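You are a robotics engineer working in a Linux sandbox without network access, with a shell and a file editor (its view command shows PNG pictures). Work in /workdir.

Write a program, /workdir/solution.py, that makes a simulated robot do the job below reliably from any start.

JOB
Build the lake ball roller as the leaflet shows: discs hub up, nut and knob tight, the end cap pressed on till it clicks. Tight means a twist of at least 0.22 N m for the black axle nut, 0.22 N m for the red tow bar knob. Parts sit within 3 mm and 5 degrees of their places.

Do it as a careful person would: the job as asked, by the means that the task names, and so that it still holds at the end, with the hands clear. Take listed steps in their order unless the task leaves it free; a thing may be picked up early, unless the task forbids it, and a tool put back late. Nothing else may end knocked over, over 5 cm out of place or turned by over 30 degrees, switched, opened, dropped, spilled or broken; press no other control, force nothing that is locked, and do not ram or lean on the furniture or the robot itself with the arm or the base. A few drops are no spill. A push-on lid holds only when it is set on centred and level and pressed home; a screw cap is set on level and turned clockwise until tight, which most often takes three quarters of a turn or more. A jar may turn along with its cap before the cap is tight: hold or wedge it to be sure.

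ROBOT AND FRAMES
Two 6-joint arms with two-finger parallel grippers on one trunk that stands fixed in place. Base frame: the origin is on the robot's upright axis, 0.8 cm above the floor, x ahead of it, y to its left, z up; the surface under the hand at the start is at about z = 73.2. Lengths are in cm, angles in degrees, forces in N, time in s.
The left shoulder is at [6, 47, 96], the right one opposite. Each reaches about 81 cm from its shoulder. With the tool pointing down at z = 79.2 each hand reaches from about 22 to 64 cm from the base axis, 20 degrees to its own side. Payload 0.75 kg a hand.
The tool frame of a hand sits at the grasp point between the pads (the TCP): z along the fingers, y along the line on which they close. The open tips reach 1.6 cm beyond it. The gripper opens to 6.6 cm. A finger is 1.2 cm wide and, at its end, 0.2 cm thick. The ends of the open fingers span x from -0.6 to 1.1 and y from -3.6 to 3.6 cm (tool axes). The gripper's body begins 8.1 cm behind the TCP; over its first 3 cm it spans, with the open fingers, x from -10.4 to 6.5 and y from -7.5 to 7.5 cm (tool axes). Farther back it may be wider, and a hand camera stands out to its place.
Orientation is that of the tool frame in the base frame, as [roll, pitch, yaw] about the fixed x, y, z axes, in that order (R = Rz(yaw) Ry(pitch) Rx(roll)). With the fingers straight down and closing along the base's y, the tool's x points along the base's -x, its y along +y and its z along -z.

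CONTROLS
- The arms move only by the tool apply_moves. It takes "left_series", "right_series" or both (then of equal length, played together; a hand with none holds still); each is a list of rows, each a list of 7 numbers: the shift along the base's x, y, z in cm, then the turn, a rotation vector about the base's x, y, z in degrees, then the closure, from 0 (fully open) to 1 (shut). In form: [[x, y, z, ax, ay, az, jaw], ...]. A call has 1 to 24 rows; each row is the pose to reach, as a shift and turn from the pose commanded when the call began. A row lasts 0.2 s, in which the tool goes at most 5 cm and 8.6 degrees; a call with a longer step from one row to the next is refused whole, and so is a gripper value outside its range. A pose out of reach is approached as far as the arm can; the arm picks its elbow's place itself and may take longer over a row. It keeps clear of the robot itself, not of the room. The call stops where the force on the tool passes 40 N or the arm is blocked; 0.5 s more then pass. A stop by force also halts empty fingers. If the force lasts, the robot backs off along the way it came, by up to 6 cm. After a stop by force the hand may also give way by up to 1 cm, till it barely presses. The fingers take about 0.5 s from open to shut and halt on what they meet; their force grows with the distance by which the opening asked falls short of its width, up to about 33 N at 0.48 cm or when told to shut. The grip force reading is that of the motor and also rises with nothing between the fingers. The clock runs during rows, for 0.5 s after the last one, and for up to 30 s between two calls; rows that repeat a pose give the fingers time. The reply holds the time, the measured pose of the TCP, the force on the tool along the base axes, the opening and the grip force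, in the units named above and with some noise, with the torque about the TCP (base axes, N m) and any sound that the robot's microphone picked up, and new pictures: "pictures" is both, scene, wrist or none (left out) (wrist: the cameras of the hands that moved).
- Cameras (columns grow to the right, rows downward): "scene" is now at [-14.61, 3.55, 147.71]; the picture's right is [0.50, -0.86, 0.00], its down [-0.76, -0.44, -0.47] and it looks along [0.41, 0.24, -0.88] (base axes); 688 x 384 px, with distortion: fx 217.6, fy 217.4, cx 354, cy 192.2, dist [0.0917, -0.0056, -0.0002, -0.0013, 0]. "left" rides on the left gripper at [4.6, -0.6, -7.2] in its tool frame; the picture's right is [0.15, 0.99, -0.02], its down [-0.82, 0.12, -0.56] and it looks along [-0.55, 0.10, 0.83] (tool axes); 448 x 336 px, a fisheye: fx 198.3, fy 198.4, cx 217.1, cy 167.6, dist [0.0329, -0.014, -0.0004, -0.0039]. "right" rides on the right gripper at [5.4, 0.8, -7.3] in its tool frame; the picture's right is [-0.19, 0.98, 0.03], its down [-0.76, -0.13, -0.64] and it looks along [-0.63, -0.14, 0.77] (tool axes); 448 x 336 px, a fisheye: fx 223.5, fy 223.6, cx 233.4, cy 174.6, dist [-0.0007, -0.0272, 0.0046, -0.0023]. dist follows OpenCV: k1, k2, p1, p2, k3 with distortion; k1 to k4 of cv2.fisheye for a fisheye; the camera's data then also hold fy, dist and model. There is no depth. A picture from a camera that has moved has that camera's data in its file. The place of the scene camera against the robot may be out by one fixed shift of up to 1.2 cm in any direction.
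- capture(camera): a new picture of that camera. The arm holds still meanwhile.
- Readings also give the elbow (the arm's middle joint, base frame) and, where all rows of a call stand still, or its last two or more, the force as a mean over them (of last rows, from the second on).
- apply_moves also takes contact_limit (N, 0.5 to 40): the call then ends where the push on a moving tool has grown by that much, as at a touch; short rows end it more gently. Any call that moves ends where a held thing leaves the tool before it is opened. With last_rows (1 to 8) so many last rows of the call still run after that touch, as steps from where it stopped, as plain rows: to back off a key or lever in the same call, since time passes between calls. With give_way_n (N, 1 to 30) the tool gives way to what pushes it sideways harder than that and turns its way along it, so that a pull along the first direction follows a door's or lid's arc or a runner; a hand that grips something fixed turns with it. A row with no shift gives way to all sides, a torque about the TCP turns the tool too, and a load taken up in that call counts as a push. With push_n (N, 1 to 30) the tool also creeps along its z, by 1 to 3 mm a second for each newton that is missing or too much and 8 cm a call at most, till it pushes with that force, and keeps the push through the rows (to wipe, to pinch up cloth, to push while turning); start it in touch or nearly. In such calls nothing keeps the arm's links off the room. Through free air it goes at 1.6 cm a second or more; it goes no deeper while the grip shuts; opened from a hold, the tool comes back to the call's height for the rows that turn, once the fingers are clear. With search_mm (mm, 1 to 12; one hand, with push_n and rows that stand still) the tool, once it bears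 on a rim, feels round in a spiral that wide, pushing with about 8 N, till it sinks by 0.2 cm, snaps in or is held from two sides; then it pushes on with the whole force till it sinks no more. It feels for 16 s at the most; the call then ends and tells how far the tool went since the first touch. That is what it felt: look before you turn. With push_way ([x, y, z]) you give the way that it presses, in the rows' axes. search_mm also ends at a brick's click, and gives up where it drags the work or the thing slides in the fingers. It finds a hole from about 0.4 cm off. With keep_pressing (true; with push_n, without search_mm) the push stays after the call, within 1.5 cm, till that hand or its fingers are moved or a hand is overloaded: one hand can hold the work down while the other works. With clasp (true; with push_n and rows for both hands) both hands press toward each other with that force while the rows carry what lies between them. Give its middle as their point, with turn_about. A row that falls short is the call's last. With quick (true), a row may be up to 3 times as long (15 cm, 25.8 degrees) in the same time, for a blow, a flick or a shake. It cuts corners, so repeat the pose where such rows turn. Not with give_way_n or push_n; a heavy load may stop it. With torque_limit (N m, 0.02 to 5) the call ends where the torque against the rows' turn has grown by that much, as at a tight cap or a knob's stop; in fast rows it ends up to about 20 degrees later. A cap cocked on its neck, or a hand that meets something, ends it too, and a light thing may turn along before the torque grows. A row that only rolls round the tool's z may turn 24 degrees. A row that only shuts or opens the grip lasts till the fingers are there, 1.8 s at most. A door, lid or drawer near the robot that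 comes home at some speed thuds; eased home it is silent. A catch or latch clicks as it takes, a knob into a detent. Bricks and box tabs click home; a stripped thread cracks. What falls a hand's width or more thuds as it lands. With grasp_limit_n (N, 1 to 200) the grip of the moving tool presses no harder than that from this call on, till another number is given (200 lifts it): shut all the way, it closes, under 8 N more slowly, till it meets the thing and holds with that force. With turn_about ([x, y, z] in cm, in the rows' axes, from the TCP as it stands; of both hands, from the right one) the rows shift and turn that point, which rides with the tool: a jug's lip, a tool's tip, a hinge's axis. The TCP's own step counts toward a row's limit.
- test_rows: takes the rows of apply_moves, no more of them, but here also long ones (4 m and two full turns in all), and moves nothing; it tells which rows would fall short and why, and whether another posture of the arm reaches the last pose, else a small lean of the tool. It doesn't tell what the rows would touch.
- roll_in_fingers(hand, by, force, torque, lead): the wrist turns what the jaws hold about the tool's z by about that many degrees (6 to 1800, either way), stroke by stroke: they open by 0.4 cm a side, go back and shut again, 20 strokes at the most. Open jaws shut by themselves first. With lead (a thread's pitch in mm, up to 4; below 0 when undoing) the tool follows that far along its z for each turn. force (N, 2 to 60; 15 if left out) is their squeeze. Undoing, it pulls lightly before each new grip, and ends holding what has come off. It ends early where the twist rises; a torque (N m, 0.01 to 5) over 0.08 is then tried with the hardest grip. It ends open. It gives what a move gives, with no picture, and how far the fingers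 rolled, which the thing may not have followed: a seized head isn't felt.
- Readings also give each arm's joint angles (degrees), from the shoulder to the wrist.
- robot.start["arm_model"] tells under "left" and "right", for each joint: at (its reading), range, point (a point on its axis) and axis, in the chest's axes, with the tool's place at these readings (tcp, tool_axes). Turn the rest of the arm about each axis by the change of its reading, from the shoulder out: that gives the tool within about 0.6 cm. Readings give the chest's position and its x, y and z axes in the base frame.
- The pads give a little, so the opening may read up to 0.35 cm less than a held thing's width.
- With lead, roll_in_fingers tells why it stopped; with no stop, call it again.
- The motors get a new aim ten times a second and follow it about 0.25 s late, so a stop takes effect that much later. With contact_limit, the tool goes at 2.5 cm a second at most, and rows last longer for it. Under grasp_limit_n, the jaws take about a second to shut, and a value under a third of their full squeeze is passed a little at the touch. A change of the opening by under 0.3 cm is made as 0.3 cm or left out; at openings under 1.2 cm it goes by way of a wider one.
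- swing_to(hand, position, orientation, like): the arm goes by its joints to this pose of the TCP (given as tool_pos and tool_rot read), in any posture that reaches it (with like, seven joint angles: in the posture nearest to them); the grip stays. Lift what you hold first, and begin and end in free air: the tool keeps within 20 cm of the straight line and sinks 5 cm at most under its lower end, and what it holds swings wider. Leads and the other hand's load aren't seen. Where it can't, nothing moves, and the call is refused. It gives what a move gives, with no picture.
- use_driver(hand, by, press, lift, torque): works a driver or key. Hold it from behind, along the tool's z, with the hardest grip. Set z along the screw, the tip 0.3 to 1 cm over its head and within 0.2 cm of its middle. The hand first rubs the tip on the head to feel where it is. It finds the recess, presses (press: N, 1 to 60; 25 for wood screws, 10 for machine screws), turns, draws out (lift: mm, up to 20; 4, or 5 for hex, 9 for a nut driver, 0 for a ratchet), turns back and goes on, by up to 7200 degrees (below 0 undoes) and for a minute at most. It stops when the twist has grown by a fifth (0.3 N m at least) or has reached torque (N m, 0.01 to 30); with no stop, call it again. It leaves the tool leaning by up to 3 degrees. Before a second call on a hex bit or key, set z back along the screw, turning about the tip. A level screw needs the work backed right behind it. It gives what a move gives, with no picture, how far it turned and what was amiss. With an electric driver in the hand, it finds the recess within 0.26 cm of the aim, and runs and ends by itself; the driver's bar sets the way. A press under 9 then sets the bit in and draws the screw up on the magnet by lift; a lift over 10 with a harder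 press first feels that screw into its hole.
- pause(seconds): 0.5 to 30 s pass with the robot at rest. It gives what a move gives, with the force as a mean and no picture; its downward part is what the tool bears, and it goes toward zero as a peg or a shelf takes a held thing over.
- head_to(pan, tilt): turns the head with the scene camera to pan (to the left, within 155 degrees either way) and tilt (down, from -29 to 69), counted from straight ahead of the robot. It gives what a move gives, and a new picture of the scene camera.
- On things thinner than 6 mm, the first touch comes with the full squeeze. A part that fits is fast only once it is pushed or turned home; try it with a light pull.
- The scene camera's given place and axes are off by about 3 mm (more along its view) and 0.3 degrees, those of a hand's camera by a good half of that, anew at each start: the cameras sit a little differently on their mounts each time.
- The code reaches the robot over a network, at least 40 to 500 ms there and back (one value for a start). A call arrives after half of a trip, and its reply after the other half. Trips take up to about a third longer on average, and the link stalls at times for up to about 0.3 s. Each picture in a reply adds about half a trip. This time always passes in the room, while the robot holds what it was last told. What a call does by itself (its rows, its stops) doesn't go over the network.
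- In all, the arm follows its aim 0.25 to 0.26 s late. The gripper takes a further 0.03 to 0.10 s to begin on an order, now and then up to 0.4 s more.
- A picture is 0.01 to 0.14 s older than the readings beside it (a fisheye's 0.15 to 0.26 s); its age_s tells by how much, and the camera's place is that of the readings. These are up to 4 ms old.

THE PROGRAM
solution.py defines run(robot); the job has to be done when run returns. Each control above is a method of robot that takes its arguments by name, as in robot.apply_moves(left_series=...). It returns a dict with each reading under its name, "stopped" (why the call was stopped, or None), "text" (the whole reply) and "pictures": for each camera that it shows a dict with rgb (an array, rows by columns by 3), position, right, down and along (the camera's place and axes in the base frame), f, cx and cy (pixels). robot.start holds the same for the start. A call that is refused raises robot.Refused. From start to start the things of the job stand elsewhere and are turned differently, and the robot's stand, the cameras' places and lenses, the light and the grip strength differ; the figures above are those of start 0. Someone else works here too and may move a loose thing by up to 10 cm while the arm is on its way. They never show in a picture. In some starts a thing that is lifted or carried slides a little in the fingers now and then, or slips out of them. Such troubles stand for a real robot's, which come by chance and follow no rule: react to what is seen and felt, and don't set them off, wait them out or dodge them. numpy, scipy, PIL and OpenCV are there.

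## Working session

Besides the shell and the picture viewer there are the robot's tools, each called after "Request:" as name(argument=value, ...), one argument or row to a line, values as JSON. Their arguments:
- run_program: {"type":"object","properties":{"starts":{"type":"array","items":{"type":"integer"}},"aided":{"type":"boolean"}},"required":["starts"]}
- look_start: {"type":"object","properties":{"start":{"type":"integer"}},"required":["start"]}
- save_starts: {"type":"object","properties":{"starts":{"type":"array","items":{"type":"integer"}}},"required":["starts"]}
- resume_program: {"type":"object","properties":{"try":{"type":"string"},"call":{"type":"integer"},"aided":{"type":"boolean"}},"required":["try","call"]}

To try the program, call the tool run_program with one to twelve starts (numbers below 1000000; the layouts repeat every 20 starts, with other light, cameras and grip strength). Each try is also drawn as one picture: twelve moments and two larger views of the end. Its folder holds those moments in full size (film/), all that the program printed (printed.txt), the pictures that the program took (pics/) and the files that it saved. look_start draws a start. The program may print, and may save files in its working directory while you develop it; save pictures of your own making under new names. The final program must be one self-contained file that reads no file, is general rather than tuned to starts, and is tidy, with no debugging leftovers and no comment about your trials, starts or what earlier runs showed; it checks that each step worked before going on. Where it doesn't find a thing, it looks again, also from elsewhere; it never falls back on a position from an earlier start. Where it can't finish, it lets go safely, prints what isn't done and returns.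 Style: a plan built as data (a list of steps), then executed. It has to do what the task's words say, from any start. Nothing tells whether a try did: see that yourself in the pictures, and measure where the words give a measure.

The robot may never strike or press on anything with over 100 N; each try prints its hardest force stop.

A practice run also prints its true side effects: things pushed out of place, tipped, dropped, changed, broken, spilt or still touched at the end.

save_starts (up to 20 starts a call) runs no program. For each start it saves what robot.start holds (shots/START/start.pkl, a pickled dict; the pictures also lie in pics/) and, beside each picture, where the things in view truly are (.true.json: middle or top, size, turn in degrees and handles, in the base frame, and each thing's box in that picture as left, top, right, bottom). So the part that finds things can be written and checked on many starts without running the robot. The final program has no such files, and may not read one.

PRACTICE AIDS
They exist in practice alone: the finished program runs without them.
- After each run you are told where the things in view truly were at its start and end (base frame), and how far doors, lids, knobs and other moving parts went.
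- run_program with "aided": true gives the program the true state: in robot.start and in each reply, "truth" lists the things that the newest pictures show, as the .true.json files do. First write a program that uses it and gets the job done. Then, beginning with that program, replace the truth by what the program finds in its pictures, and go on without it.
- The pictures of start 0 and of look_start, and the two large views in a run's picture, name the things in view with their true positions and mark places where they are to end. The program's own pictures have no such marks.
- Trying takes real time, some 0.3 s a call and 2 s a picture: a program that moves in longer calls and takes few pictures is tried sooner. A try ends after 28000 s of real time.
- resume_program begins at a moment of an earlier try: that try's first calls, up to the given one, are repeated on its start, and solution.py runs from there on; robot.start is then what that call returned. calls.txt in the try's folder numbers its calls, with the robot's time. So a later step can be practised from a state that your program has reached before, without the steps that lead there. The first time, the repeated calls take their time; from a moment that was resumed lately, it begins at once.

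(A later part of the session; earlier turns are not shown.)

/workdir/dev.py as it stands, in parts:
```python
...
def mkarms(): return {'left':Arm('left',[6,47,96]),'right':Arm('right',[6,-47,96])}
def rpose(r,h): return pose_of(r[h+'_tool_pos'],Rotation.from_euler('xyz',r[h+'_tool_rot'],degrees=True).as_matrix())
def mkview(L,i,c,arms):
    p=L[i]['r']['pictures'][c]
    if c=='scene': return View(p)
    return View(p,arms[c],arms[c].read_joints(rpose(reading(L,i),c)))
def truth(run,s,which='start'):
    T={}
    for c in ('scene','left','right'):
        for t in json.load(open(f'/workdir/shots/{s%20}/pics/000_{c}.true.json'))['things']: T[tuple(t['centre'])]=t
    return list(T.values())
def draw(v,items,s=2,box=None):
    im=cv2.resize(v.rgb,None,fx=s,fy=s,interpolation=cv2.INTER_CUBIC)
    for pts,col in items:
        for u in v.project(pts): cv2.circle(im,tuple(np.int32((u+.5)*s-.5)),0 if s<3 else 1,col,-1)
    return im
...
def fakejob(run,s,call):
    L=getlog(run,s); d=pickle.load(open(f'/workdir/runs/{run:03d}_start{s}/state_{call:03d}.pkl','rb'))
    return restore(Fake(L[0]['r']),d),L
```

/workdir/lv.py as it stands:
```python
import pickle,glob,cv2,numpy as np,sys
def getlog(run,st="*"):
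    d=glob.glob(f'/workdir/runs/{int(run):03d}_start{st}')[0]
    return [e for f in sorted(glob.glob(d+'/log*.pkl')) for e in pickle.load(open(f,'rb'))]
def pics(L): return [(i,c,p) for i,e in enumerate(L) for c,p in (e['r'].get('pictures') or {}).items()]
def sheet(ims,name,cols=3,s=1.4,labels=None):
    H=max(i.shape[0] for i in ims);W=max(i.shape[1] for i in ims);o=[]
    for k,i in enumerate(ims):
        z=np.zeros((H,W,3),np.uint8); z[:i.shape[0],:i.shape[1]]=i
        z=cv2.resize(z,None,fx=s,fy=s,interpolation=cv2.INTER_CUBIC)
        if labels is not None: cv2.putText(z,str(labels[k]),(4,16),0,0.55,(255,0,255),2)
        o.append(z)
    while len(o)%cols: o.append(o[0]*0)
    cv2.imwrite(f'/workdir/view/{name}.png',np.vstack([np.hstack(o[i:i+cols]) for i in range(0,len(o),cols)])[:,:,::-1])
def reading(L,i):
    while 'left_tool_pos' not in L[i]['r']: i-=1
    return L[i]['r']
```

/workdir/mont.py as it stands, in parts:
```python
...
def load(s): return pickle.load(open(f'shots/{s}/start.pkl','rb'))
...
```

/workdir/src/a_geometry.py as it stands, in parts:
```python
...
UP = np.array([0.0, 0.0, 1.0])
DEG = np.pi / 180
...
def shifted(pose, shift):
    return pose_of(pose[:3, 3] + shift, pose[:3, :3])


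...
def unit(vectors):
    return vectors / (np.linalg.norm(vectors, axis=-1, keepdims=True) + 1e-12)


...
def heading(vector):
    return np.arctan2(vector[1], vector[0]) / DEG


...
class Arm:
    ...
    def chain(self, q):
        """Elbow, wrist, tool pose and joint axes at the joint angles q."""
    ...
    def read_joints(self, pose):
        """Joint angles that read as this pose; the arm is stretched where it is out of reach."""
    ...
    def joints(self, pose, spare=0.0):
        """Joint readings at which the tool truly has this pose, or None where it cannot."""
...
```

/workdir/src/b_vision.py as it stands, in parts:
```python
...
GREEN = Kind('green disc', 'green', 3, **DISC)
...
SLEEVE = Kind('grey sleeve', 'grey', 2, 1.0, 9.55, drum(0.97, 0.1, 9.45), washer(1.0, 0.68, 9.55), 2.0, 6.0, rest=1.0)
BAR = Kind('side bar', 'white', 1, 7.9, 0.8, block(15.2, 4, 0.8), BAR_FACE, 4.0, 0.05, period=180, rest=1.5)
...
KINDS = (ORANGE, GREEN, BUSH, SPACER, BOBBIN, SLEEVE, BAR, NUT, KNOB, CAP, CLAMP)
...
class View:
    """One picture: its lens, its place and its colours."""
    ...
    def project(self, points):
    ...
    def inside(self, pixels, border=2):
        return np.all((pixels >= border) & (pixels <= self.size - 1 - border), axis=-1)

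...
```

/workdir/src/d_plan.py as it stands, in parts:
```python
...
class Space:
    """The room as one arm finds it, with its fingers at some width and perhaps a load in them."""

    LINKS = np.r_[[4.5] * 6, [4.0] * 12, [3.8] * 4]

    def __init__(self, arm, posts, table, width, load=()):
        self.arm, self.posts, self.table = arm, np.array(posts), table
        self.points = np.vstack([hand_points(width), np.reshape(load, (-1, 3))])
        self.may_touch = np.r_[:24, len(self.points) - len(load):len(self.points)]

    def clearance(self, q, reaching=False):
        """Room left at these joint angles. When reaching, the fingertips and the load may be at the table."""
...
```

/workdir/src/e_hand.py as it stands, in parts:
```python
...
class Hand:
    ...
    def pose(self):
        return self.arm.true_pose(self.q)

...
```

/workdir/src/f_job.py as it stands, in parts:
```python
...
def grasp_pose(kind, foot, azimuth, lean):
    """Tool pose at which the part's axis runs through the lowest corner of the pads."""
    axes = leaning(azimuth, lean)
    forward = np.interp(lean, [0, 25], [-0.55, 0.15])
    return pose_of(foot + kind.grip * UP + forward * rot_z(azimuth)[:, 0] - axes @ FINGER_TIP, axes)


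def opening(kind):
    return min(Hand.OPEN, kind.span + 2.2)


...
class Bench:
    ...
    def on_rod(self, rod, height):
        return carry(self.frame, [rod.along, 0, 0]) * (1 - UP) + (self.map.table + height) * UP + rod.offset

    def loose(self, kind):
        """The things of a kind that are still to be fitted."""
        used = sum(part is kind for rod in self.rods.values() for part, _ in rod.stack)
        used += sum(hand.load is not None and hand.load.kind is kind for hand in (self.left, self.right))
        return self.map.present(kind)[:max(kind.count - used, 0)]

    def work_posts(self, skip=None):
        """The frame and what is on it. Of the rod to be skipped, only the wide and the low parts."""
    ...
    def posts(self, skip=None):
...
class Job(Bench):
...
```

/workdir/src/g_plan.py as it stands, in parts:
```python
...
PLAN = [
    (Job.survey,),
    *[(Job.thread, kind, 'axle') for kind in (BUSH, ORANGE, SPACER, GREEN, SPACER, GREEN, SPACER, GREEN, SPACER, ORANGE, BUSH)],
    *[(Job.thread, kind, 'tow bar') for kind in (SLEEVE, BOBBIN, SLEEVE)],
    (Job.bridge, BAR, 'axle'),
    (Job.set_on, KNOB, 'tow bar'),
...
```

View /workdir/view/a.png

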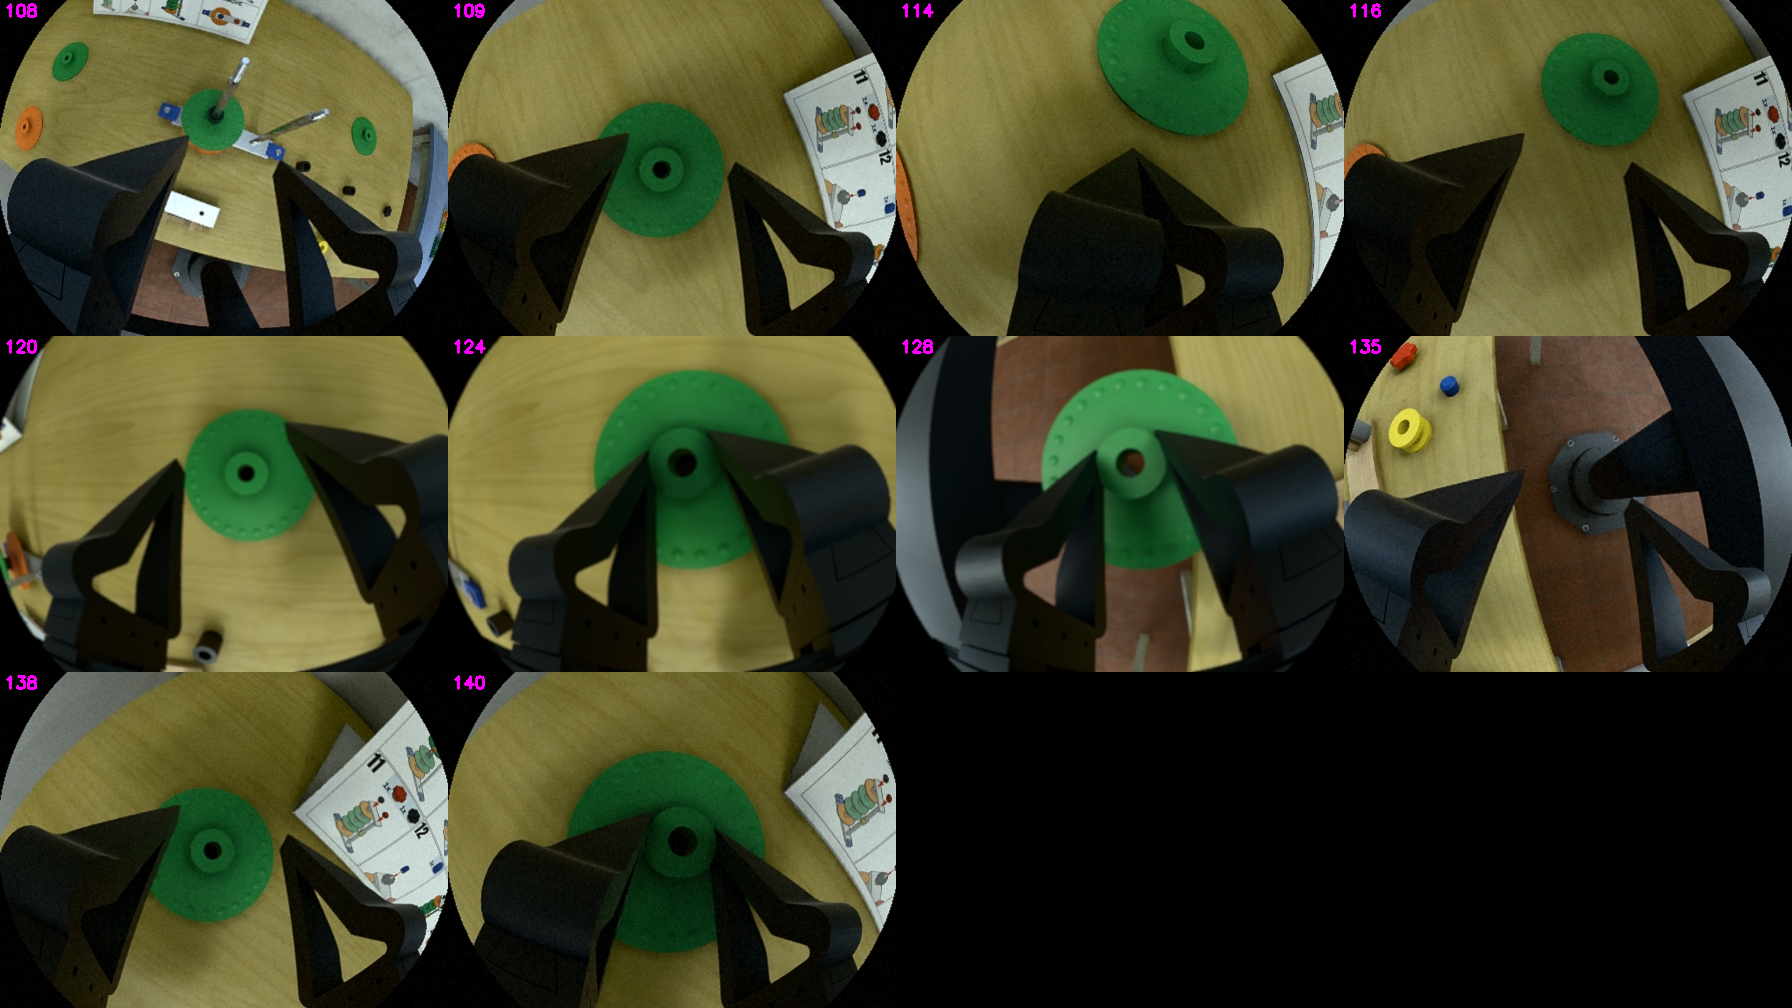

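```bash
cd /workdir && cat > t_reach.py <<'E'
from dev import *
K={k.name:k for k in KINDS}
for s,kn in ((41,'side bar'),(42,'white bush'),(43,'green disc'),(45,'white bush'),(46,'green disc'),(48,'black spacer')):
    call=int(sorted(glob.glob(f'runs/020_start{s}/state_*'))[-1][-7:-4])
    job,L=fakejob(20,s,call); kind=K[kn]
    print('==',s,kn,'axle',job.on_rod(job.rods['axle'],0),'table',round(job.map.table,2),'fix',np.array(job.fixtures)[:,[0,1,4,5]].round().tolist())
    for t in job.loose(kind):
        print(' thing',t.place,round(t.yaw),round(t.credit,1))
        for hand in (job.left,job.right):
            space=Space(hand.arm,job.posts(t),job.map.table,opening(kind)); pose=job.map.pose(t)
            for lean in (43.5,35,20,10,0,-15,-30):
                best=[]
                for az in (heading(pose[:,0])+np.arange(0,360,kind.period) if kind.period else np.arange(0,360,12)):
                    tool=grasp_pose(kind,pose[:3,3],az,lean)
                    ps=[hand.arm.joints(shifted(tool,r*UP)) for r in (6,0)]
                    if any(q is None for q in ps): continue
                    best.append((round(min(space.clearance(q,True) for q in ps),1),int(az)))
                if best: print('   ',hand.name,lean,len(best),sorted(best)[::-1][:3])
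E
OMP_NUM_THREADS=1 python3 t_reach.py | sed 's/np.float64//g'
```

```text
== 41 side bar axle [41.79 20.59 73.44] table 73.44 fix [[108.0, 5.0, 20.0, 4.0], [107.0, 13.0, 20.0, 4.0], [107.0, 21.0, 20.0, 4.0], [82.0, 29.0, 20.0, 4.0], [80.0, 37.0, 20.0, 4.0], [79.0, 45.0, 20.0, 4.0], [77.0, 53.0, 20.0, 4.0], [77.0, 61.0, 20.0, 4.0], [77.0, 69.0, 20.0, 4.0], [78.0, 77.0, 20.0, 4.0], [71.0, 85.0, 20.0, 4.0], [71.0, 93.0, 20.0, 4.0], [71.0, 101.0, 20.0, 4.0], [71.0, 109.0, 20.0, 4.0], [71.0, 117.0, 20.0, 4.0], [26.0, 11.0, 6.0, 4.0], [43.0, -17.0, 6.0, 4.0], [43.0, -17.0, 3.0, 2.0]]
 thing [25.57 11.09] 101 6.0
    left 43.5 2 [((0.4), 101), ((0.0), 281)]
    left 35 1 [((0.2), 101)]
    left 20 2 [((0.1), 101), ((0.0), 281)]
    left 10 2 [((0.1), 101), ((0.0), 281)]
    left 0 2 [((0.3), 281), ((0.3), 101)]
    left -15 2 [((0.1), 281), ((0.0), 101)]
    left -30 1 [((0.0), 281)]
    right 43.5 1 [((0.4), 101)]
    right 35 1 [((0.2), 101)]
    right 20 1 [((0.1), 101)]
    right 10 1 [((0.1), 101)]
    right -15 1 [((0.1), 281)]
    right -30 1 [((0.0), 281)]
== 42 white bush axle [42.82 24.37 73.71] table 73.71 fix [[109.0, 9.0, 20.0, 4.0], [109.0, 17.0, 20.0, 4.0], [109.0, 25.0, 20.0, 4.0], [82.0, 33.0, 20.0, 4.0], [82.0, 41.0, 20.0, 4.0], [82.0, 49.0, 20.0, 4.0], [82.0, 57.0, 20.0, 4.0], [82.0, 65.0, 20.0, 4.0], [82.0, 73.0, 20.0, 4.0], [92.0, 81.0, 20.0, 4.0], [72.0, 89.0, 20.0, 4.0], [72.0, 97.0, 20.0, 4.0], [72.0, 105.0, 20.0, 4.0], [72.0, 113.0, 20.0, 4.0], [72.0, 121.0, 20.0, 4.0], [27.0, 17.0, 6.0, 4.0], [33.0, -16.0, 6.0, 4.0], [33.0, -16.0, 3.0, 2.0]]
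 thing [32.61 13.06] 90 7.3
    left 43.5 29 [((0.0), 336), ((0.0), 324), ((0.0), 300)]
    left 35 27 [((0.0), 348), ((0.0), 336), ((0.0), 288)]
    left 20 28 [((0.0), 348), ((0.0), 336), ((0.0), 324)]
    left 10 29 [((0.2), 12), ((0.1), 180), ((0.0), 348)]
    left 0 28 [((0.0), 348), ((0.0), 336), ((0.0), 324)]
    left -15 28 [((0.0), 348), ((0.0), 336), ((0.0), 324)]
    left -30 24 [((0.0), 288), ((0.0), 276), ((0.0), 264)]
    right 43.5 6 [((0.0), 108), ((0.0), 96), ((0.0), 84)]
    right 35 7 [((0.0), 108), ((0.0), 96), ((0.0), 84)]
    right 20 3 [((0.0), 84), ((0.0), 60), ((0.0), 48)]
    right -30 8 [((0.0), 288), ((0.0), 276), ((0.0), 264)]
== 43 green disc axle [49.26 31.64 74.57] table 74.57 fix [[114.0, 16.0, 20.0, 4.0], [114.0, 24.0, 20.0, 4.0], [89.0, 32.0, 20.0, 4.0], [89.0, 40.0, 20.0, 4.0], [89.0, 48.0, 20.0, 4.0], [89.0, 56.0, 20.0, 4.0], [90.0, 64.0, 20.0, 4.0], [90.0, 72.0, 20.0, 4.0], [96.0, 80.0, 20.0, 4.0], [85.0, 88.0, 20.0, 4.0], [78.0, 96.0, 20.0, 4.0], [78.0, 104.0, 20.0, 4.0], [78.0, 112.0, 20.0, 4.0], [78.0, 120.0, 20.0, 4.0], [83.0, 128.0, 20.0, 4.0], [36.0, 31.0, 6.0, 4.0], [39.0, -6.0, 6.0, 4.0], [39.0, -6.0, 3.0, 2.0]]
 thing [66.99 17.82] 90 7.5
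    left 43.5 6 [((-0.6), 12), ((-1.9), 324), ((-2.5), 0)]
    left 35 5 [((-1.2), 324), ((-2.8), 312), ((-3.3), 348)]
    left -30 5 [((-0.5), 156), ((-1.3), 144), ((-2.2), 168)]
== 45 white bush axle [48.98 12.52 73.59] table 73.59 fix [[117.0, -3.0, 20.0, 4.0], [116.0, 5.0, 20.0, 4.0], [115.0, 13.0, 20.0, 4.0], [114.0, 21.0, 20.0, 4.0], [81.0, 29.0, 20.0, 4.0], [81.0, 37.0, 20.0, 4.0], [80.0, 45.0, 20.0, 4.0], [80.0, 53.0, 20.0, 4.0], [80.0, 61.0, 20.0, 4.0], [80.0, 69.0, 20.0, 4.0], [78.0, 77.0, 20.0, 4.0], [78.0, 85.0, 20.0, 4.0], [78.0, 93.0, 20.0, 4.0], [78.0, 101.0, 20.0, 4.0], [78.0, 109.0, 20.0, 4.0], [29.0, 14.0, 6.0, 4.0], [53.0, -33.0, 6.0, 4.0], [53.0, -33.0, 3.0, 2.0]]
 thing [63.28  3.57] 90 6.4
    left 43.5 1 [((-5.1), 312)]
== 46 green disc axle [41.68 32.49 74.38] table 74.38 fix [[71.0, 17.0, 20.0, 4.0], [108.0, 25.0, 20.0, 4.0], [107.0, 33.0, 20.0, 4.0], [106.0, 41.0, 20.0, 4.0], [80.0, 49.0, 20.0, 4.0], [79.0, 57.0, 20.0, 4.0], [78.0, 65.0, 20.0, 4.0], [78.0, 73.0, 20.0, 4.0], [78.0, 81.0, 20.0, 4.0], [78.0, 89.0, 20.0, 4.0], [71.0, 97.0, 20.0, 4.0], [71.0, 105.0, 20.0, 4.0], [71.0, 113.0, 20.0, 4.0], [71.0, 121.0, 20.0, 4.0], [71.0, 129.0, 20.0, 4.0], [30.0, 28.0, 6.0, 4.0], [46.0, -6.0, 6.0, 4.0], [46.0, -6.0, 3.0, 2.0]]
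 thing [55.16 15.84] 90 10.0
    left 43.5 11 [((0.0), 348), ((0.0), 48), ((0.0), 36)]
    left 35 13 [((0.0), 0), ((-0.1), 12), ((-0.3), 48)]
    left 20 16 [((-2.3), 60), ((-2.9), 48), ((-3.1), 0)]
    left 10 18 [((-3.8), 48), ((-4.0), 348), ((-4.0), 336)]
    left 0 29 [((-4.0), 348), ((-4.0), 336), ((-4.0), 312)]
    left -15 18 [((-3.4), 252), ((-3.7), 240), ((-3.8), 228)]
    left -30 15 [((-1.2), 180), ((-1.3), 192), ((-1.4), 228)]
 thing [29.76 44.21] 90 5.0
    left 43.5 24 [((0.2), 288), ((0.2), 276), ((0.2), 264)]
    left 35 26 [((0.2), 288), ((0.2), 276), ((0.2), 264)]
    left 20 24 [((0.2), 300), ((0.2), 288), ((0.2), 276)]
    left 10 24 [((0.2), 312), ((0.2), 300), ((0.2), 288)]
    left 0 29 [((0.2), 336), ((0.2), 324), ((0.2), 312)]
    left -15 19 [((-0.1), 324), ((-0.1), 312), ((-0.1), 300)]
    left -30 21 [((-0.3), 312), ((-0.3), 300), ((-0.3), 288)]
== 48 black spacer axle [43.44 24.31 73.28] table 73.28 fix [[109.0, 9.0, 20.0, 4.0], [109.0, 17.0, 20.0, 4.0], [109.0, 25.0, 20.0, 4.0], [108.0, 33.0, 20.0, 4.0], [78.0, 41.0, 20.0, 4.0], [78.0, 49.0, 20.0, 4.0], [78.0, 57.0, 20.0, 4.0], [79.0, 65.0, 20.0, 4.0], [80.0, 73.0, 20.0, 4.0], [81.0, 81.0, 20.0, 4.0], [73.0, 89.0, 20.0, 4.0], [73.0, 97.0, 20.0, 4.0], [73.0, 105.0, 20.0, 4.0], [73.0, 113.0, 20.0, 4.0], [73.0, 121.0, 20.0, 4.0], [27.0, 20.0, 6.0, 4.0], [42.0, -18.0, 6.0, 4.0], [42.0, -18.0, 3.0, 2.0]]
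 thing [ 45.98 -11.22] 90 11.7
    left 43.5 3 [((0.2), 288), ((0.0), 324), ((0.0), 312)]
    right 43.5 14 [((0.0), 336), ((0.0), 324), ((0.0), 312)]
    right 35 16 [((0.0), 324), ((0.0), 312), ((0.0), 300)]
    right 20 22 [((0.1), 288), ((0.1), 276), ((0.0), 324)]
    right 10 28 [((0.2), 276), ((0.1), 264), ((0.1), 252)]
    right 0 28 [((1.3), 72), ((1.0), 60), ((0.8), 84)]
    right -15 28 [((1.4), 72), ((1.1), 60), ((0.9), 84)]
    right -30 18 [((0.1), 108), ((0.0), 336), ((0.0), 324)]
```

```bash
cd /workdir && rm -f view/a.png && cat > t_st.py <<'E'
from dev import *
ims=[];lab=[]
for s in (41,42,43,44,46,47,48,49,50):
    call=int(sorted(glob.glob(f'runs/020_start{s}/state_*'))[1][-7:-4])
    job,L=fakejob(20,s,call); arms={'left':job.left.arm,'right':job.right.arm}
    if s==46: print([(t.kind.name,t.place.round(1).tolist(),round(t.credit,1),t.there) for t in job.map.things if t.kind is GREEN])
    for kind in (SLEEVE,BAR):
        c=np.r_[np.mean([t.place for t in job.loose(kind)],0),job.map.table+1]
        best=None
        for i,cam,p in pics(L):
            if cam=='scene' or i>150: continue
            v=mkview(L,i,cam,arms); u=v.project(c); d=np.linalg.norm(v.eye-c)
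            if v.inside(u,40) and u[1]<125 and (best is None or d<best[0]): best=d,v,u
        d,v,u=best; r=int(9*210/d); im=cv2.getRectSubPix(v.rgb,(2*r,2*r),tuple(map(float,u)))
        ims.append(cv2.resize(im,(280,280),interpolation=cv2.INTER_CUBIC)); lab.append(s)
sheet(ims,'a',6,1,lab)
E
OMP_NUM_THREADS=1 python3 t_st.py; python3 - <<'E'
import sys; sys.path.insert(0,'/workdir')
from lv import *
seen={}
for s in (41,47,49):
  for e in getlog(20,s):
    for t in e['r'].get('truth',[]):
        if 'rest' in t['name'] or 'peg' in t['name'] or 'frame' in t['name'] or 'leaf' in t['name']: seen[(s,t['name'])]=t
for k,t in seen.items(): print(k,t)
E
```

```text
[('green disc', [29.7, 44.2], np.float64(5.0), True), ('green disc', [55.1, 15.8], np.float64(8.0), True), ('green disc', [24.4, 69.0], np.float64(4.6), True), ('green disc', [29.7, 44.2], np.float64(2.3), True)]
```

View /workdir/view/a.png

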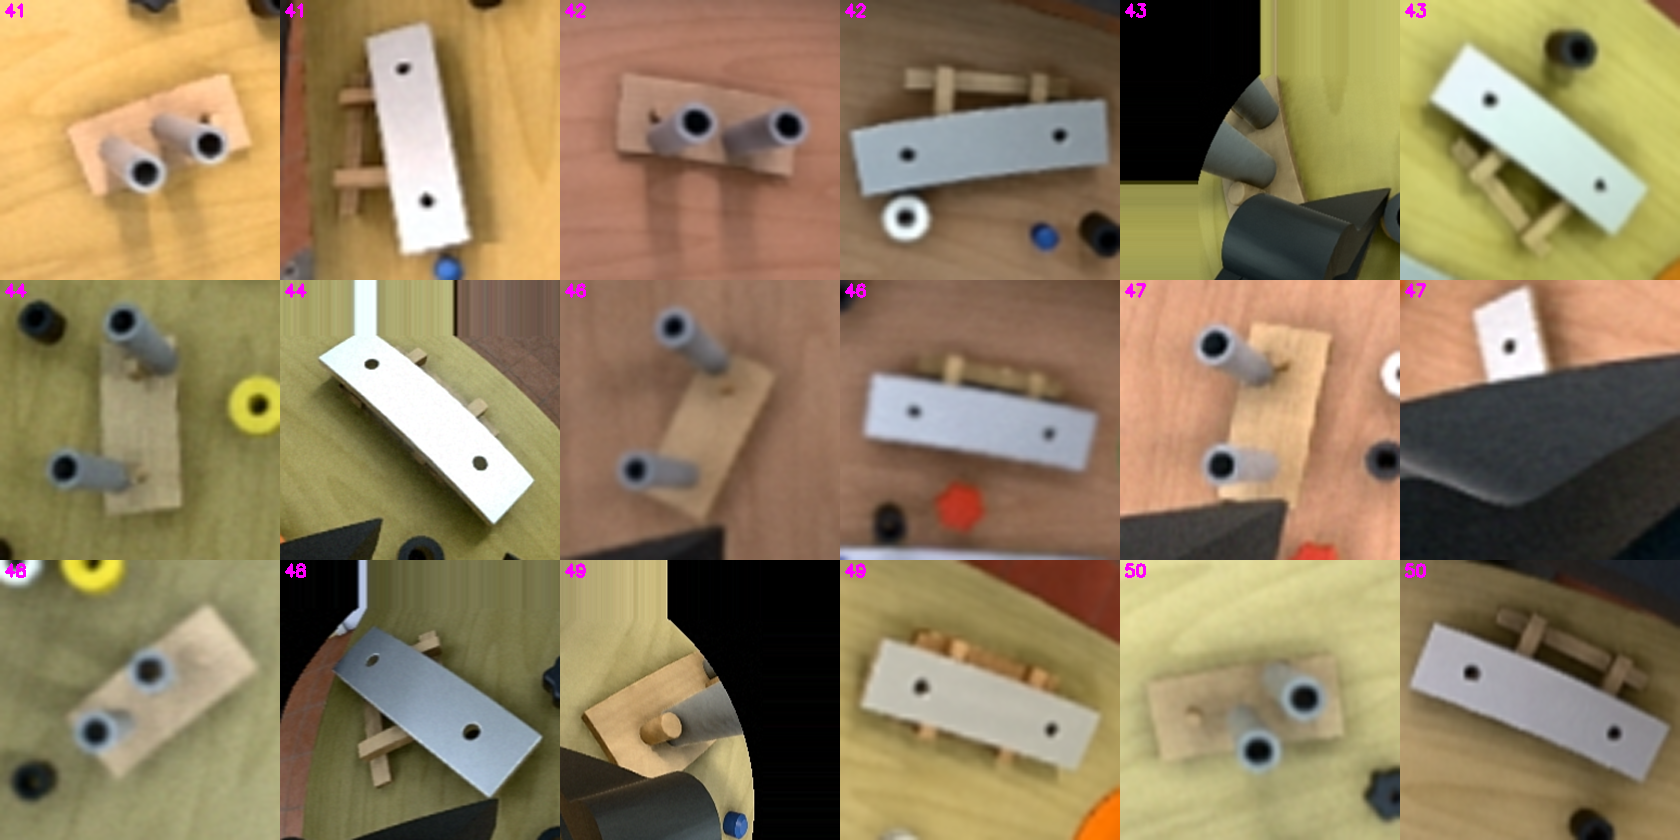

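```bash
cd /workdir && rm -f view/a.png && OMP_NUM_THREADS=1 python3 - <<'E'
from dev import *
for s in (4,3): print([(t['name'][:9],t['centre'][:2]) for t in truth(0,s)][:8])
ims=[]
for s in (0,3,5,7):
    st=pickle.load(open(f'shots/{s}/start.pkl','rb')); v=View(st['pictures']['scene']); arms=mkarms(); items=[]
    for h in ('left','right'):
        a=arms[h]; q=a.read_joints(rpose(st,h)); e,w,t,ax=a.chain(q)
        items+=[(np.linspace(a.shoulder,e,31),(255,0,0)),(np.linspace(e,w,31),(0,255,0)),(np.linspace(w,t[:3,3],21),(255,255,0))]
        for A,B in ((e,w),):
            d=unit(B-A)
            P=np.linspace(A,B,16); n=unit(np.cross(d,P-v.eye))
            for r in (-4,-2,2,4): items.append((P+r*n,(0,255,255)))
    ims.append(draw(v,items,3)[0:520,600:1560])
sheet(ims,'a',2,1)
E
```

```text
[('white bus', [41.8, -27.6]), ('orange di', [51.3, 67.9]), ('black spa', [55.0, -12.7]), ('green dis', [69.2, 61.6]), ('black spa', [51.5, 31.5]), ('green dis', [54.8, 41.6]), ('black spa', [57.6, 2.4]), ('green dis', [71.0, -17.4])]
[('white bus', [33.4, -25.9]), ('orange di', [56.5, 62.3]), ('black spa', [30.1, 30.2]), ('green dis', [60.4, 47.1]), ('black spa', [25.1, -13.5]), ('green dis', [66.9, 18.2]), ('black spa', [25.6, -1.3]), ('green dis', [42.8, 69.9])]
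```

View /workdir/view/a.png

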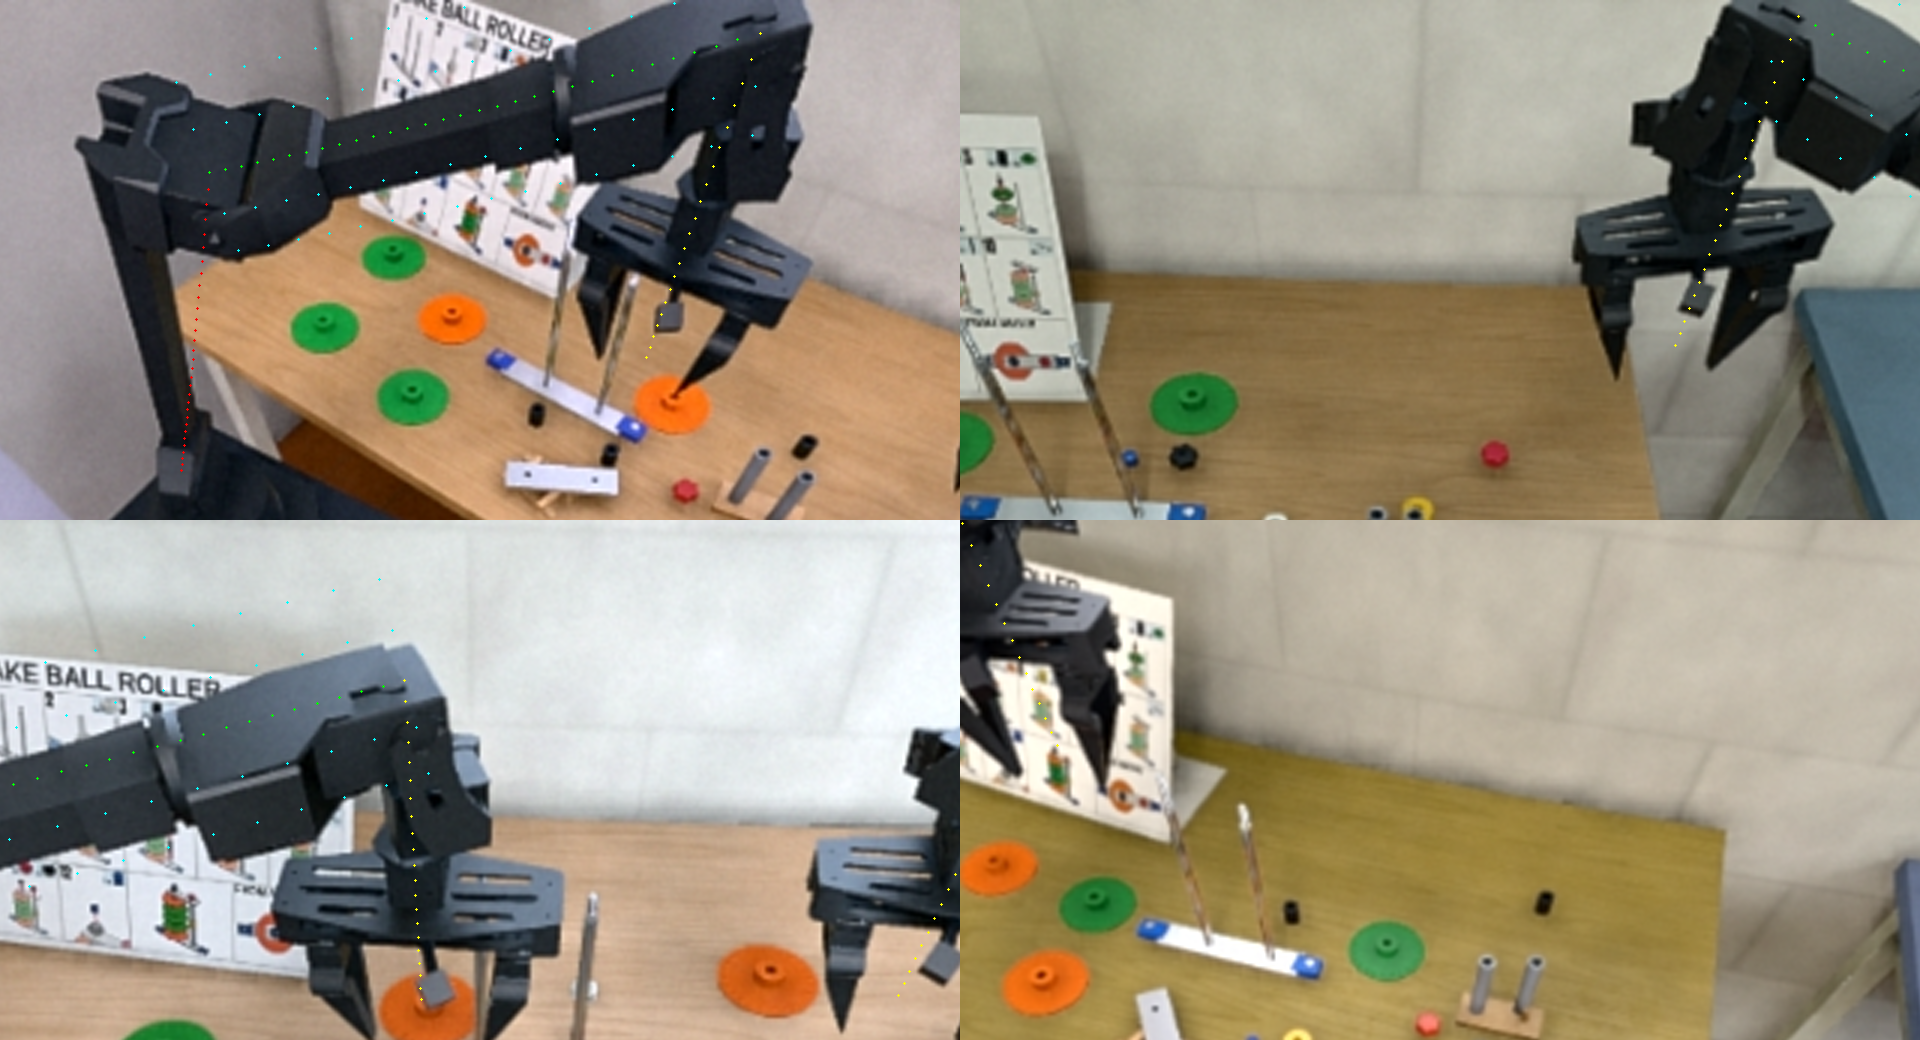

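```bash
cd /workdir && python3 - <<'E'
p='src/d_plan.py'; s=open(p).read()
s=s.replace("LINKS = np.r_[[4.5] * 6, [4.0] * 12, [3.8] * 4]","LINKS = np.r_[[4.5] * 8, 3.8, [2.6] * 4, 3.5, 4.3, 4.3, [3.7] * 6]      # radii from the upper arm to the hand")
open(p,'w').write(s)
E
cat > t_reach.py <<'E'
from dev import *
def full(job):
    for st in PLAN:
        if st[0] is Job.thread:
            r=job.rods[st[2]]; r.stack.append((st[1],r.level)); r.level+=st[1].height
run=int(sys.argv[1])
for s in map(int,sys.argv[2:]):
    call=int(sorted(glob.glob(f'runs/{run:03d}_start{s}/state_*'))[1][-7:-4])
    job,L=fakejob(run,s,call); job.fixtures=[]
    things=[t for k in KINDS[:-1] for t in job.loose(k)]
    for t in job.map.things: t.there=t in things
    P0={t:job.posts(t) for t in things}; full(job); W=job.work_posts()
    print('==',s,'axle',job.on_rod(job.rods['axle'],0)[:2],len(things))
    for t in things:
        kind=t.kind; pose=job.map.pose(t); out=[]
        for name,posts in (('full',P0[t]+W),('bare',P0[t])):
            res={}
            for lean in (35,43.5,28,20,10,0,-15,-30,-40,-50):
                for hand in (job.left,job.right):
                    space=Space(hand.arm,posts,job.map.table,opening(kind))
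                    for az in (heading(pose[:,0])+np.arange(0,360,kind.period) if kind.period else np.arange(0,360,8)):
                        tool=grasp_pose(kind,pose[:3,3],az,lean)
                        if lean<0: tool=shifted(tool,-1.1*np.sin(lean*DEG)*UP)
                        ps=[hand.arm.joints(shifted(tool,r*UP)) for r in (6,0)]
                        if any(q is None for q in ps): continue
                        c=round(float(min(space.clearance(q,True) for q in ps)),1); key=hand.name[0]+str(lean)
                        res[key]=max(res.get(key,-9),c)
                if name=='full' and lean>15 and max(res.values(),default=0)>0.9: break
            else:
                out.append((name,res)); continue
            break
        if out: print(' ',kind.name,t.place,*out,sep='\n     ')
E
(OMP_NUM_THREADS=1 python3 t_reach.py 20 41 42 43 44 45 > /tmp/a.txt &  OMP_NUM_THREADS=1 python3 t_reach.py 20 46 47 48 49 50 > /tmp/b.txt; wait); cat /tmp/a.txt /tmp/b.txt | tr -d "'" | grep -v '^ *$'
```

```text
== 41 axle [41.77 20.59] 18
     green disc
     [54.56  8.13]
     (full, {l35: -0.2, l43.5: 0.4, l28: -0.5, l20: -0.3, l10: -1.1, l-15: -0.8, l-30: -0.2, l-40: 0.2, l-50: 0.8})
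     (bare, {l35: 1.8, l43.5: 0.9, l28: 2.0, l20: -0.1, l10: -0.8, l-15: -0.8, l-30: 2.1, l-40: 1.7, l-50: 1.4})
     white bush
     [36.22 16.29]
     (full, {l35: 0.4, r35: 0.1, l43.5: 0.0, r43.5: 0.0, l28: -0.9, l20: -2.3, l10: -2.9, l0: -3.6, l-15: -2.7, l-30: -1.9, l-40: -0.6, r-40: -0.6, l-50: 0.1, r-50: 0.0})
     (bare, {l35: 0.6, r35: 0.5, l43.5: 0.4, r43.5: 0.4, l28: 1.7, l20: 1.9, l10: 1.8, l0: 1.0, l-15: 1.4, l-30: 1.7, l-40: 1.0, r-40: 0.7, l-50: 0.8, r-50: 0.8})
     side bar
     [25.54 11.09]
     (full, {l35: 0.1, r35: 0.1, l43.5: 0.0, r43.5: -0.8, l28: 0.2, r28: 0.2, l20: 0.1, r20: 0.1, l10: 0.2, r10: 0.2, l0: 0.4, l-15: 0.1, r-15: 0.1, l-30: 0.2, r-30: 0.2, l-40: 0.3, r-40: 0.3, l-50: 0.5, r-50: 0.5})
     (bare, {l35: 0.1, r35: 0.1, l43.5: 0.0, r43.5: -0.8, l28: 0.2, r28: 0.2, l20: 0.1, r20: 0.1, l10: 0.2, r10: 0.2, l0: 0.4, l-15: 0.1, r-15: 0.1, l-30: 0.2, r-30: 0.2, l-40: 0.3, r-40: 0.3, l-50: 0.5, r-50: 0.5})
     blue end cap
     [27.52  2.51]
     (full, {l35: 0.0, r35: 0.1, l43.5: 0.0, r43.5: 0.0, l28: 0.1, r28: 0.1, l20: 0.1, r20: 0.1, l10: 0.2, r10: 0.2, l0: 0.1, r0: 0.1, l-15: 0.5, r-15: 0.5, l-30: 0.3, r-30: 0.6, l-40: 0.0, r-40: 0.6, l-50: 0.0, r-50: 0.3})
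     (bare, {l35: 0.0, r35: 0.1, l43.5: 0.0, r43.5: 0.0, l28: 0.1, r28: 0.1, l20: 0.1, r20: 0.1, l10: 0.2, r10: 0.2, l0: 0.1, r0: 0.1, l-15: 0.5, r-15: 0.5, l-30: 0.3, r-30: 0.6, l-40: 0.0, r-40: 0.6, l-50: 0.0, r-50: 0.3})
== 42 axle [43.   24.45] 18
     green disc
     [52.61 12.43]
     (full, {l35: -0.5, l43.5: -0.7, l28: -0.5, l20: -1.3, l10: -1.2, l0: -0.5, l-15: -0.9, l-30: -0.5, l-40: -0.6, l-50: 0.3})
     (bare, {l35: 1.8, l43.5: 0.9, l28: 0.4, l20: -1.3, l10: -0.4, l0: -0.5, l-15: -0.9, l-30: 0.8, l-40: 1.7, l-50: 1.4})
     white bush
     [32.74 13.13]
     (full, {l35: 0.0, r35: 0.0, l43.5: -0.0, r43.5: 0.0, l28: 0.0, r28: 0.0, l20: 0.0, r20: 0.0, l10: 0.6, l0: 0.6, l-15: 0.4, l-30: 0.1, r-30: 0.1, l-40: 0.0, r-40: 0.0, l-50: 0.0, r-50: 0.0})
     (bare, {l35: 0.0, r35: 0.0, l43.5: -0.0, r43.5: 0.0, l28: 0.0, r28: 0.0, l20: 0.0, r20: 0.0, l10: 0.6, l0: 0.6, l-15: 0.5, l-30: 0.3, r-30: 0.1, l-40: 0.0, r-40: 0.0, l-50: 0.0, r-50: 0.0})
     blue end cap
     [32.11 22.41]
     (full, {l35: 0.5, l43.5: 0.2, l28: 0.6, l20: 0.4, l10: 0.1, l0: -0.6, l-15: 0.3, l-30: 0.5, l-40: 0.5, l-50: 0.0})
     (bare, {l35: 1.1, l43.5: 0.4, l28: 1.7, l20: 1.7, l10: 1.9, l0: 1.8, l-15: 2.0, l-30: 1.8, l-40: 0.6, l-50: 0.1})
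== 43 axle [49.21 31.71] 18
     green disc
     [66.86 17.8 ]
     (full, {l35: -2.7, l43.5: -0.6, l28: -1.7, l-30: -1.5, l-40: -2.1, l-50: -0.1})
     (bare, {l35: -0.0, l43.5: -0.2, l28: 0.0, l-30: -0.3, l-40: -0.3, l-50: 0.1})
     side bar
     [36.31 30.8 ]
     (full, {l35: 0.5, l43.5: 0.4, l28: 0.6, l20: 0.1, l10: -0.5, l0: -0.6, l-15: -0.3, l-30: 0.6, l-40: 0.5, l-50: 0.5})
     (bare, {l35: 1.3, l43.5: 1.4, l28: 1.2, l20: 1.1, l10: 1.1, l0: 1.1, l-15: 1.2, l-30: 1.5, l-40: 1.6, l-50: 1.6})
     black axle nut
     [56.57 18.1 ]
     (full, {l35: -0.9, l43.5: -1.0, l28: -0.9, l20: -1.0, l10: -1.5, l0: -3.0, l-15: -0.6, l-30: -1.0, l-40: -1.0, l-50: -1.0})
     (bare, {l35: 0.3, l43.5: 0.2, l28: 0.3, l20: -0.1, l10: -1.5, l0: -3.0, l-15: -0.1, l-30: 0.2, l-40: 0.2, l-50: 0.3})
     blue end cap
     [57.21 24.55]
     (full, {l35: -1.0, l43.5: -1.0, l28: -2.2, l20: -2.5, l10: -0.5, l0: -0.9, l-15: -2.4, l-30: -1.6, l-40: -1.2, l-50: -1.2})
     (bare, {l35: 1.5, l43.5: 0.6, l28: 0.8, l20: -0.7, l10: 0.2, l0: -0.4, l-15: -0.4, l-30: 1.4, l-40: 1.4, l-50: 1.1})
== 44 axle [60.1  24.15] 18
     green disc
     [ 70.62 -17.05]
     (full, {r43.5: 0.9, r-40: 1.7, r-50: 1.4})
     (bare, {r43.5: 0.9, r-40: 1.7, r-50: 1.4})
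     black spacer
     [57.17  2.72]
     (full, {l35: 0.4, l43.5: -0.3, r43.5: -0.4, l28: 0.3, l-30: 0.8, l-40: 0.6, r-40: -0.3, l-50: -0.2, r-50: -0.7})
     (bare, {l35: 1.2, l43.5: 0.3, r43.5: -0.4, l28: 1.4, l-30: 1.3, l-40: 0.7, r-40: -0.3, l-50: 0.0, r-50: -0.7})
== 45 axle [49.15 12.39] 18
     white bush
     [63.33  3.55]
     (full, {l43.5: -6.0, l-50: -3.5})
     (bare, {l43.5: -1.7, l-50: 0.8})
     black spacer
     [45.52 -5.32]
     (full, {l35: 0.1, r35: 0.1, l43.5: 0.1, r43.5: 0.1, l28: 0.1, r28: 0.2, l20: -0.0, r20: 0.4, r10: 0.6, r0: 0.9, r-15: 0.4, l-30: 0.1, r-30: 0.2, l-40: 0.1, r-40: 0.1, l-50: 0.0, r-50: 0.0})
     (bare, {l35: 0.1, r35: 0.1, l43.5: 0.1, r43.5: 0.1, l28: 0.1, r28: 0.2, l20: 0.1, r20: 0.4, r10: 0.6, r0: 0.9, r-15: 0.4, l-30: 0.1, r-30: 0.2, l-40: 0.1, r-40: 0.1, l-50: 0.0, r-50: 0.0})
== 46 axle [41.7  32.47] 18
     black spacer
     [38.26 22.63]
     (full, {l35: 0.5, l43.5: 0.5, l28: 0.1, l20: -0.8, l10: -1.0, l0: -1.3, l-15: -0.3, l-30: 0.1, l-40: 0.7, l-50: 0.2})
     (bare, {l35: 0.5, l43.5: 0.5, l28: 0.5, l20: 0.2, l10: 0.1, l0: 0.1, l-15: 0.2, l-30: 0.3, l-40: 0.7, l-50: 0.2})
     side bar
     [30.21 27.78]
     (full, {l35: 0.8, l43.5: 0.8, l28: 0.8, l20: 0.4, l10: -0.6, l0: -1.4, l-15: -0.3, l-30: 0.9, l-40: 0.9, l-50: 0.9})
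     (bare, {l35: 1.0, l43.5: 0.8, l28: 0.9, l20: 1.0, l10: 0.9, l0: 0.9, l-15: 1.0, l-30: 1.0, l-40: 1.1, l-50: 1.0})
     red tow bar knob
     [36.42 27.42]
     (full, {l35: -0.1, l43.5: -0.4, l28: -0.7, l20: -2.1, l10: -2.8, l0: -4.1, l-15: -2.4, l-30: -2.1, l-40: -0.4, l-50: -0.5})
     (bare, {l35: 0.1, l43.5: 0.0, l28: 0.5, l20: 0.2, l10: 0.6, l0: 0.3, l-15: 0.2, l-30: 1.0, l-40: 0.4, l-50: 0.0})
== 47 axle [48.02 38.77] 18
     black spacer
     [55.87 29.03]
     (full, {l35: 0.7, l43.5: -0.6, l28: 0.7, l20: 0.1, l10: -0.0, l0: -1.6, l-15: -0.5, l-30: 1.3, l-40: 1.0, l-50: 1.2})
     (bare, {l35: 1.6, l43.5: 1.0, l28: 1.6, l20: 0.4, l10: 1.0, l0: -1.6, l-15: 0.8, l-30: 1.7, l-40: 1.8, l-50: 1.5})
== 48 axle [43.42 24.39] 18
     side bar
     [27.49 20.5 ]
     (full, {l35: -0.1, l43.5: -0.9, l28: -0.2, l20: 0.5, l10: 1.6, l0: 1.8, l-15: 1.1, l-30: -0.4, l-40: -0.8, l-50: -0.9})
     (bare, {l35: 1.8, l43.5: 0.4, l28: 1.8, l20: 1.8, l10: 2.7, l0: 1.8, l-15: 3.4, l-30: 2.6, l-40: 1.2, l-50: -0.1})
     black axle nut
     [36.32 21.9 ]
     (full, {l35: 0.6, l43.5: 0.2, l28: -0.6, l20: -2.0, l10: -2.8, l0: -3.4, l-15: -2.6, l-30: -2.4, l-40: -0.2, l-50: 0.0})
     (bare, {l35: 0.6, l43.5: 0.9, l28: 1.0, l20: 1.5, l10: 1.5, l0: 0.6, l-15: 0.6, l-30: 0.8, l-40: 0.4, l-50: 1.0})
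== 49 axle [46.23 30.35] 18
     white bush
     [55.38 19.16]
     (full, {l35: -0.5, l43.5: -0.5, l28: -0.0, l20: -1.1, l10: -0.2, l0: -1.0, l-15: -0.7, l-30: -0.2, l-40: -0.7, l-50: -0.7})
     (bare, {l35: 1.1, l43.5: 0.5, l28: 1.1, l20: -0.8, l10: -0.2, l0: -1.0, l-15: -0.7, l-30: 1.0, l-40: 1.3, l-50: 0.7})
== 50 axle [42.17 18.37] 18
     black spacer
     [31.72 18.53]
     (full, {l35: 0.4, r35: 0.4, l43.5: 0.6, r43.5: 0.1, l28: 0.7, l20: 0.4, l10: -0.4, l0: -1.3, l-15: -0.4, l-30: 0.5, l-40: 0.6, r-40: 0.3, l-50: 0.9, r-50: 0.2})
     (bare, {l35: 1.4, r35: 0.4, l43.5: 1.0, r43.5: 0.9, l28: 1.4, l20: 1.3, l10: 2.0, l0: 2.3, l-15: 2.2, l-30: 1.5, l-40: 1.6, r-40: 0.8, l-50: 1.5, r-50: 1.1})
     side bar
     [25.06 12.42]
     (full, {l35: 0.0, r35: 0.0, l43.5: 0.0, r43.5: 0.0, l28: 0.0, r28: 0.0, l20: 0.0, r20: 0.0, l10: 0.2, r10: 0.2, l0: 0.3, l-15: 0.0, r-15: 0.0, l-30: 0.0, r-30: 0.0, l-40: 0.0, r-40: 0.0, l-50: 0.0, r-50: 0.0})
     (bare, {l35: 0.0, r35: 0.0, l43.5: 0.0, r43.5: 0.0, l28: 0.0, r28: 0.0, l20: 0.0, r20: 0.0, l10: 0.2, r10: 0.2, l0: 0.3, l-15: 0.0, r-15: 0.0, l-30: 0.0, r-30: 0.0, l-40: 0.0, r-40: 0.0, l-50: 0.0, r-50: 0.0})
```

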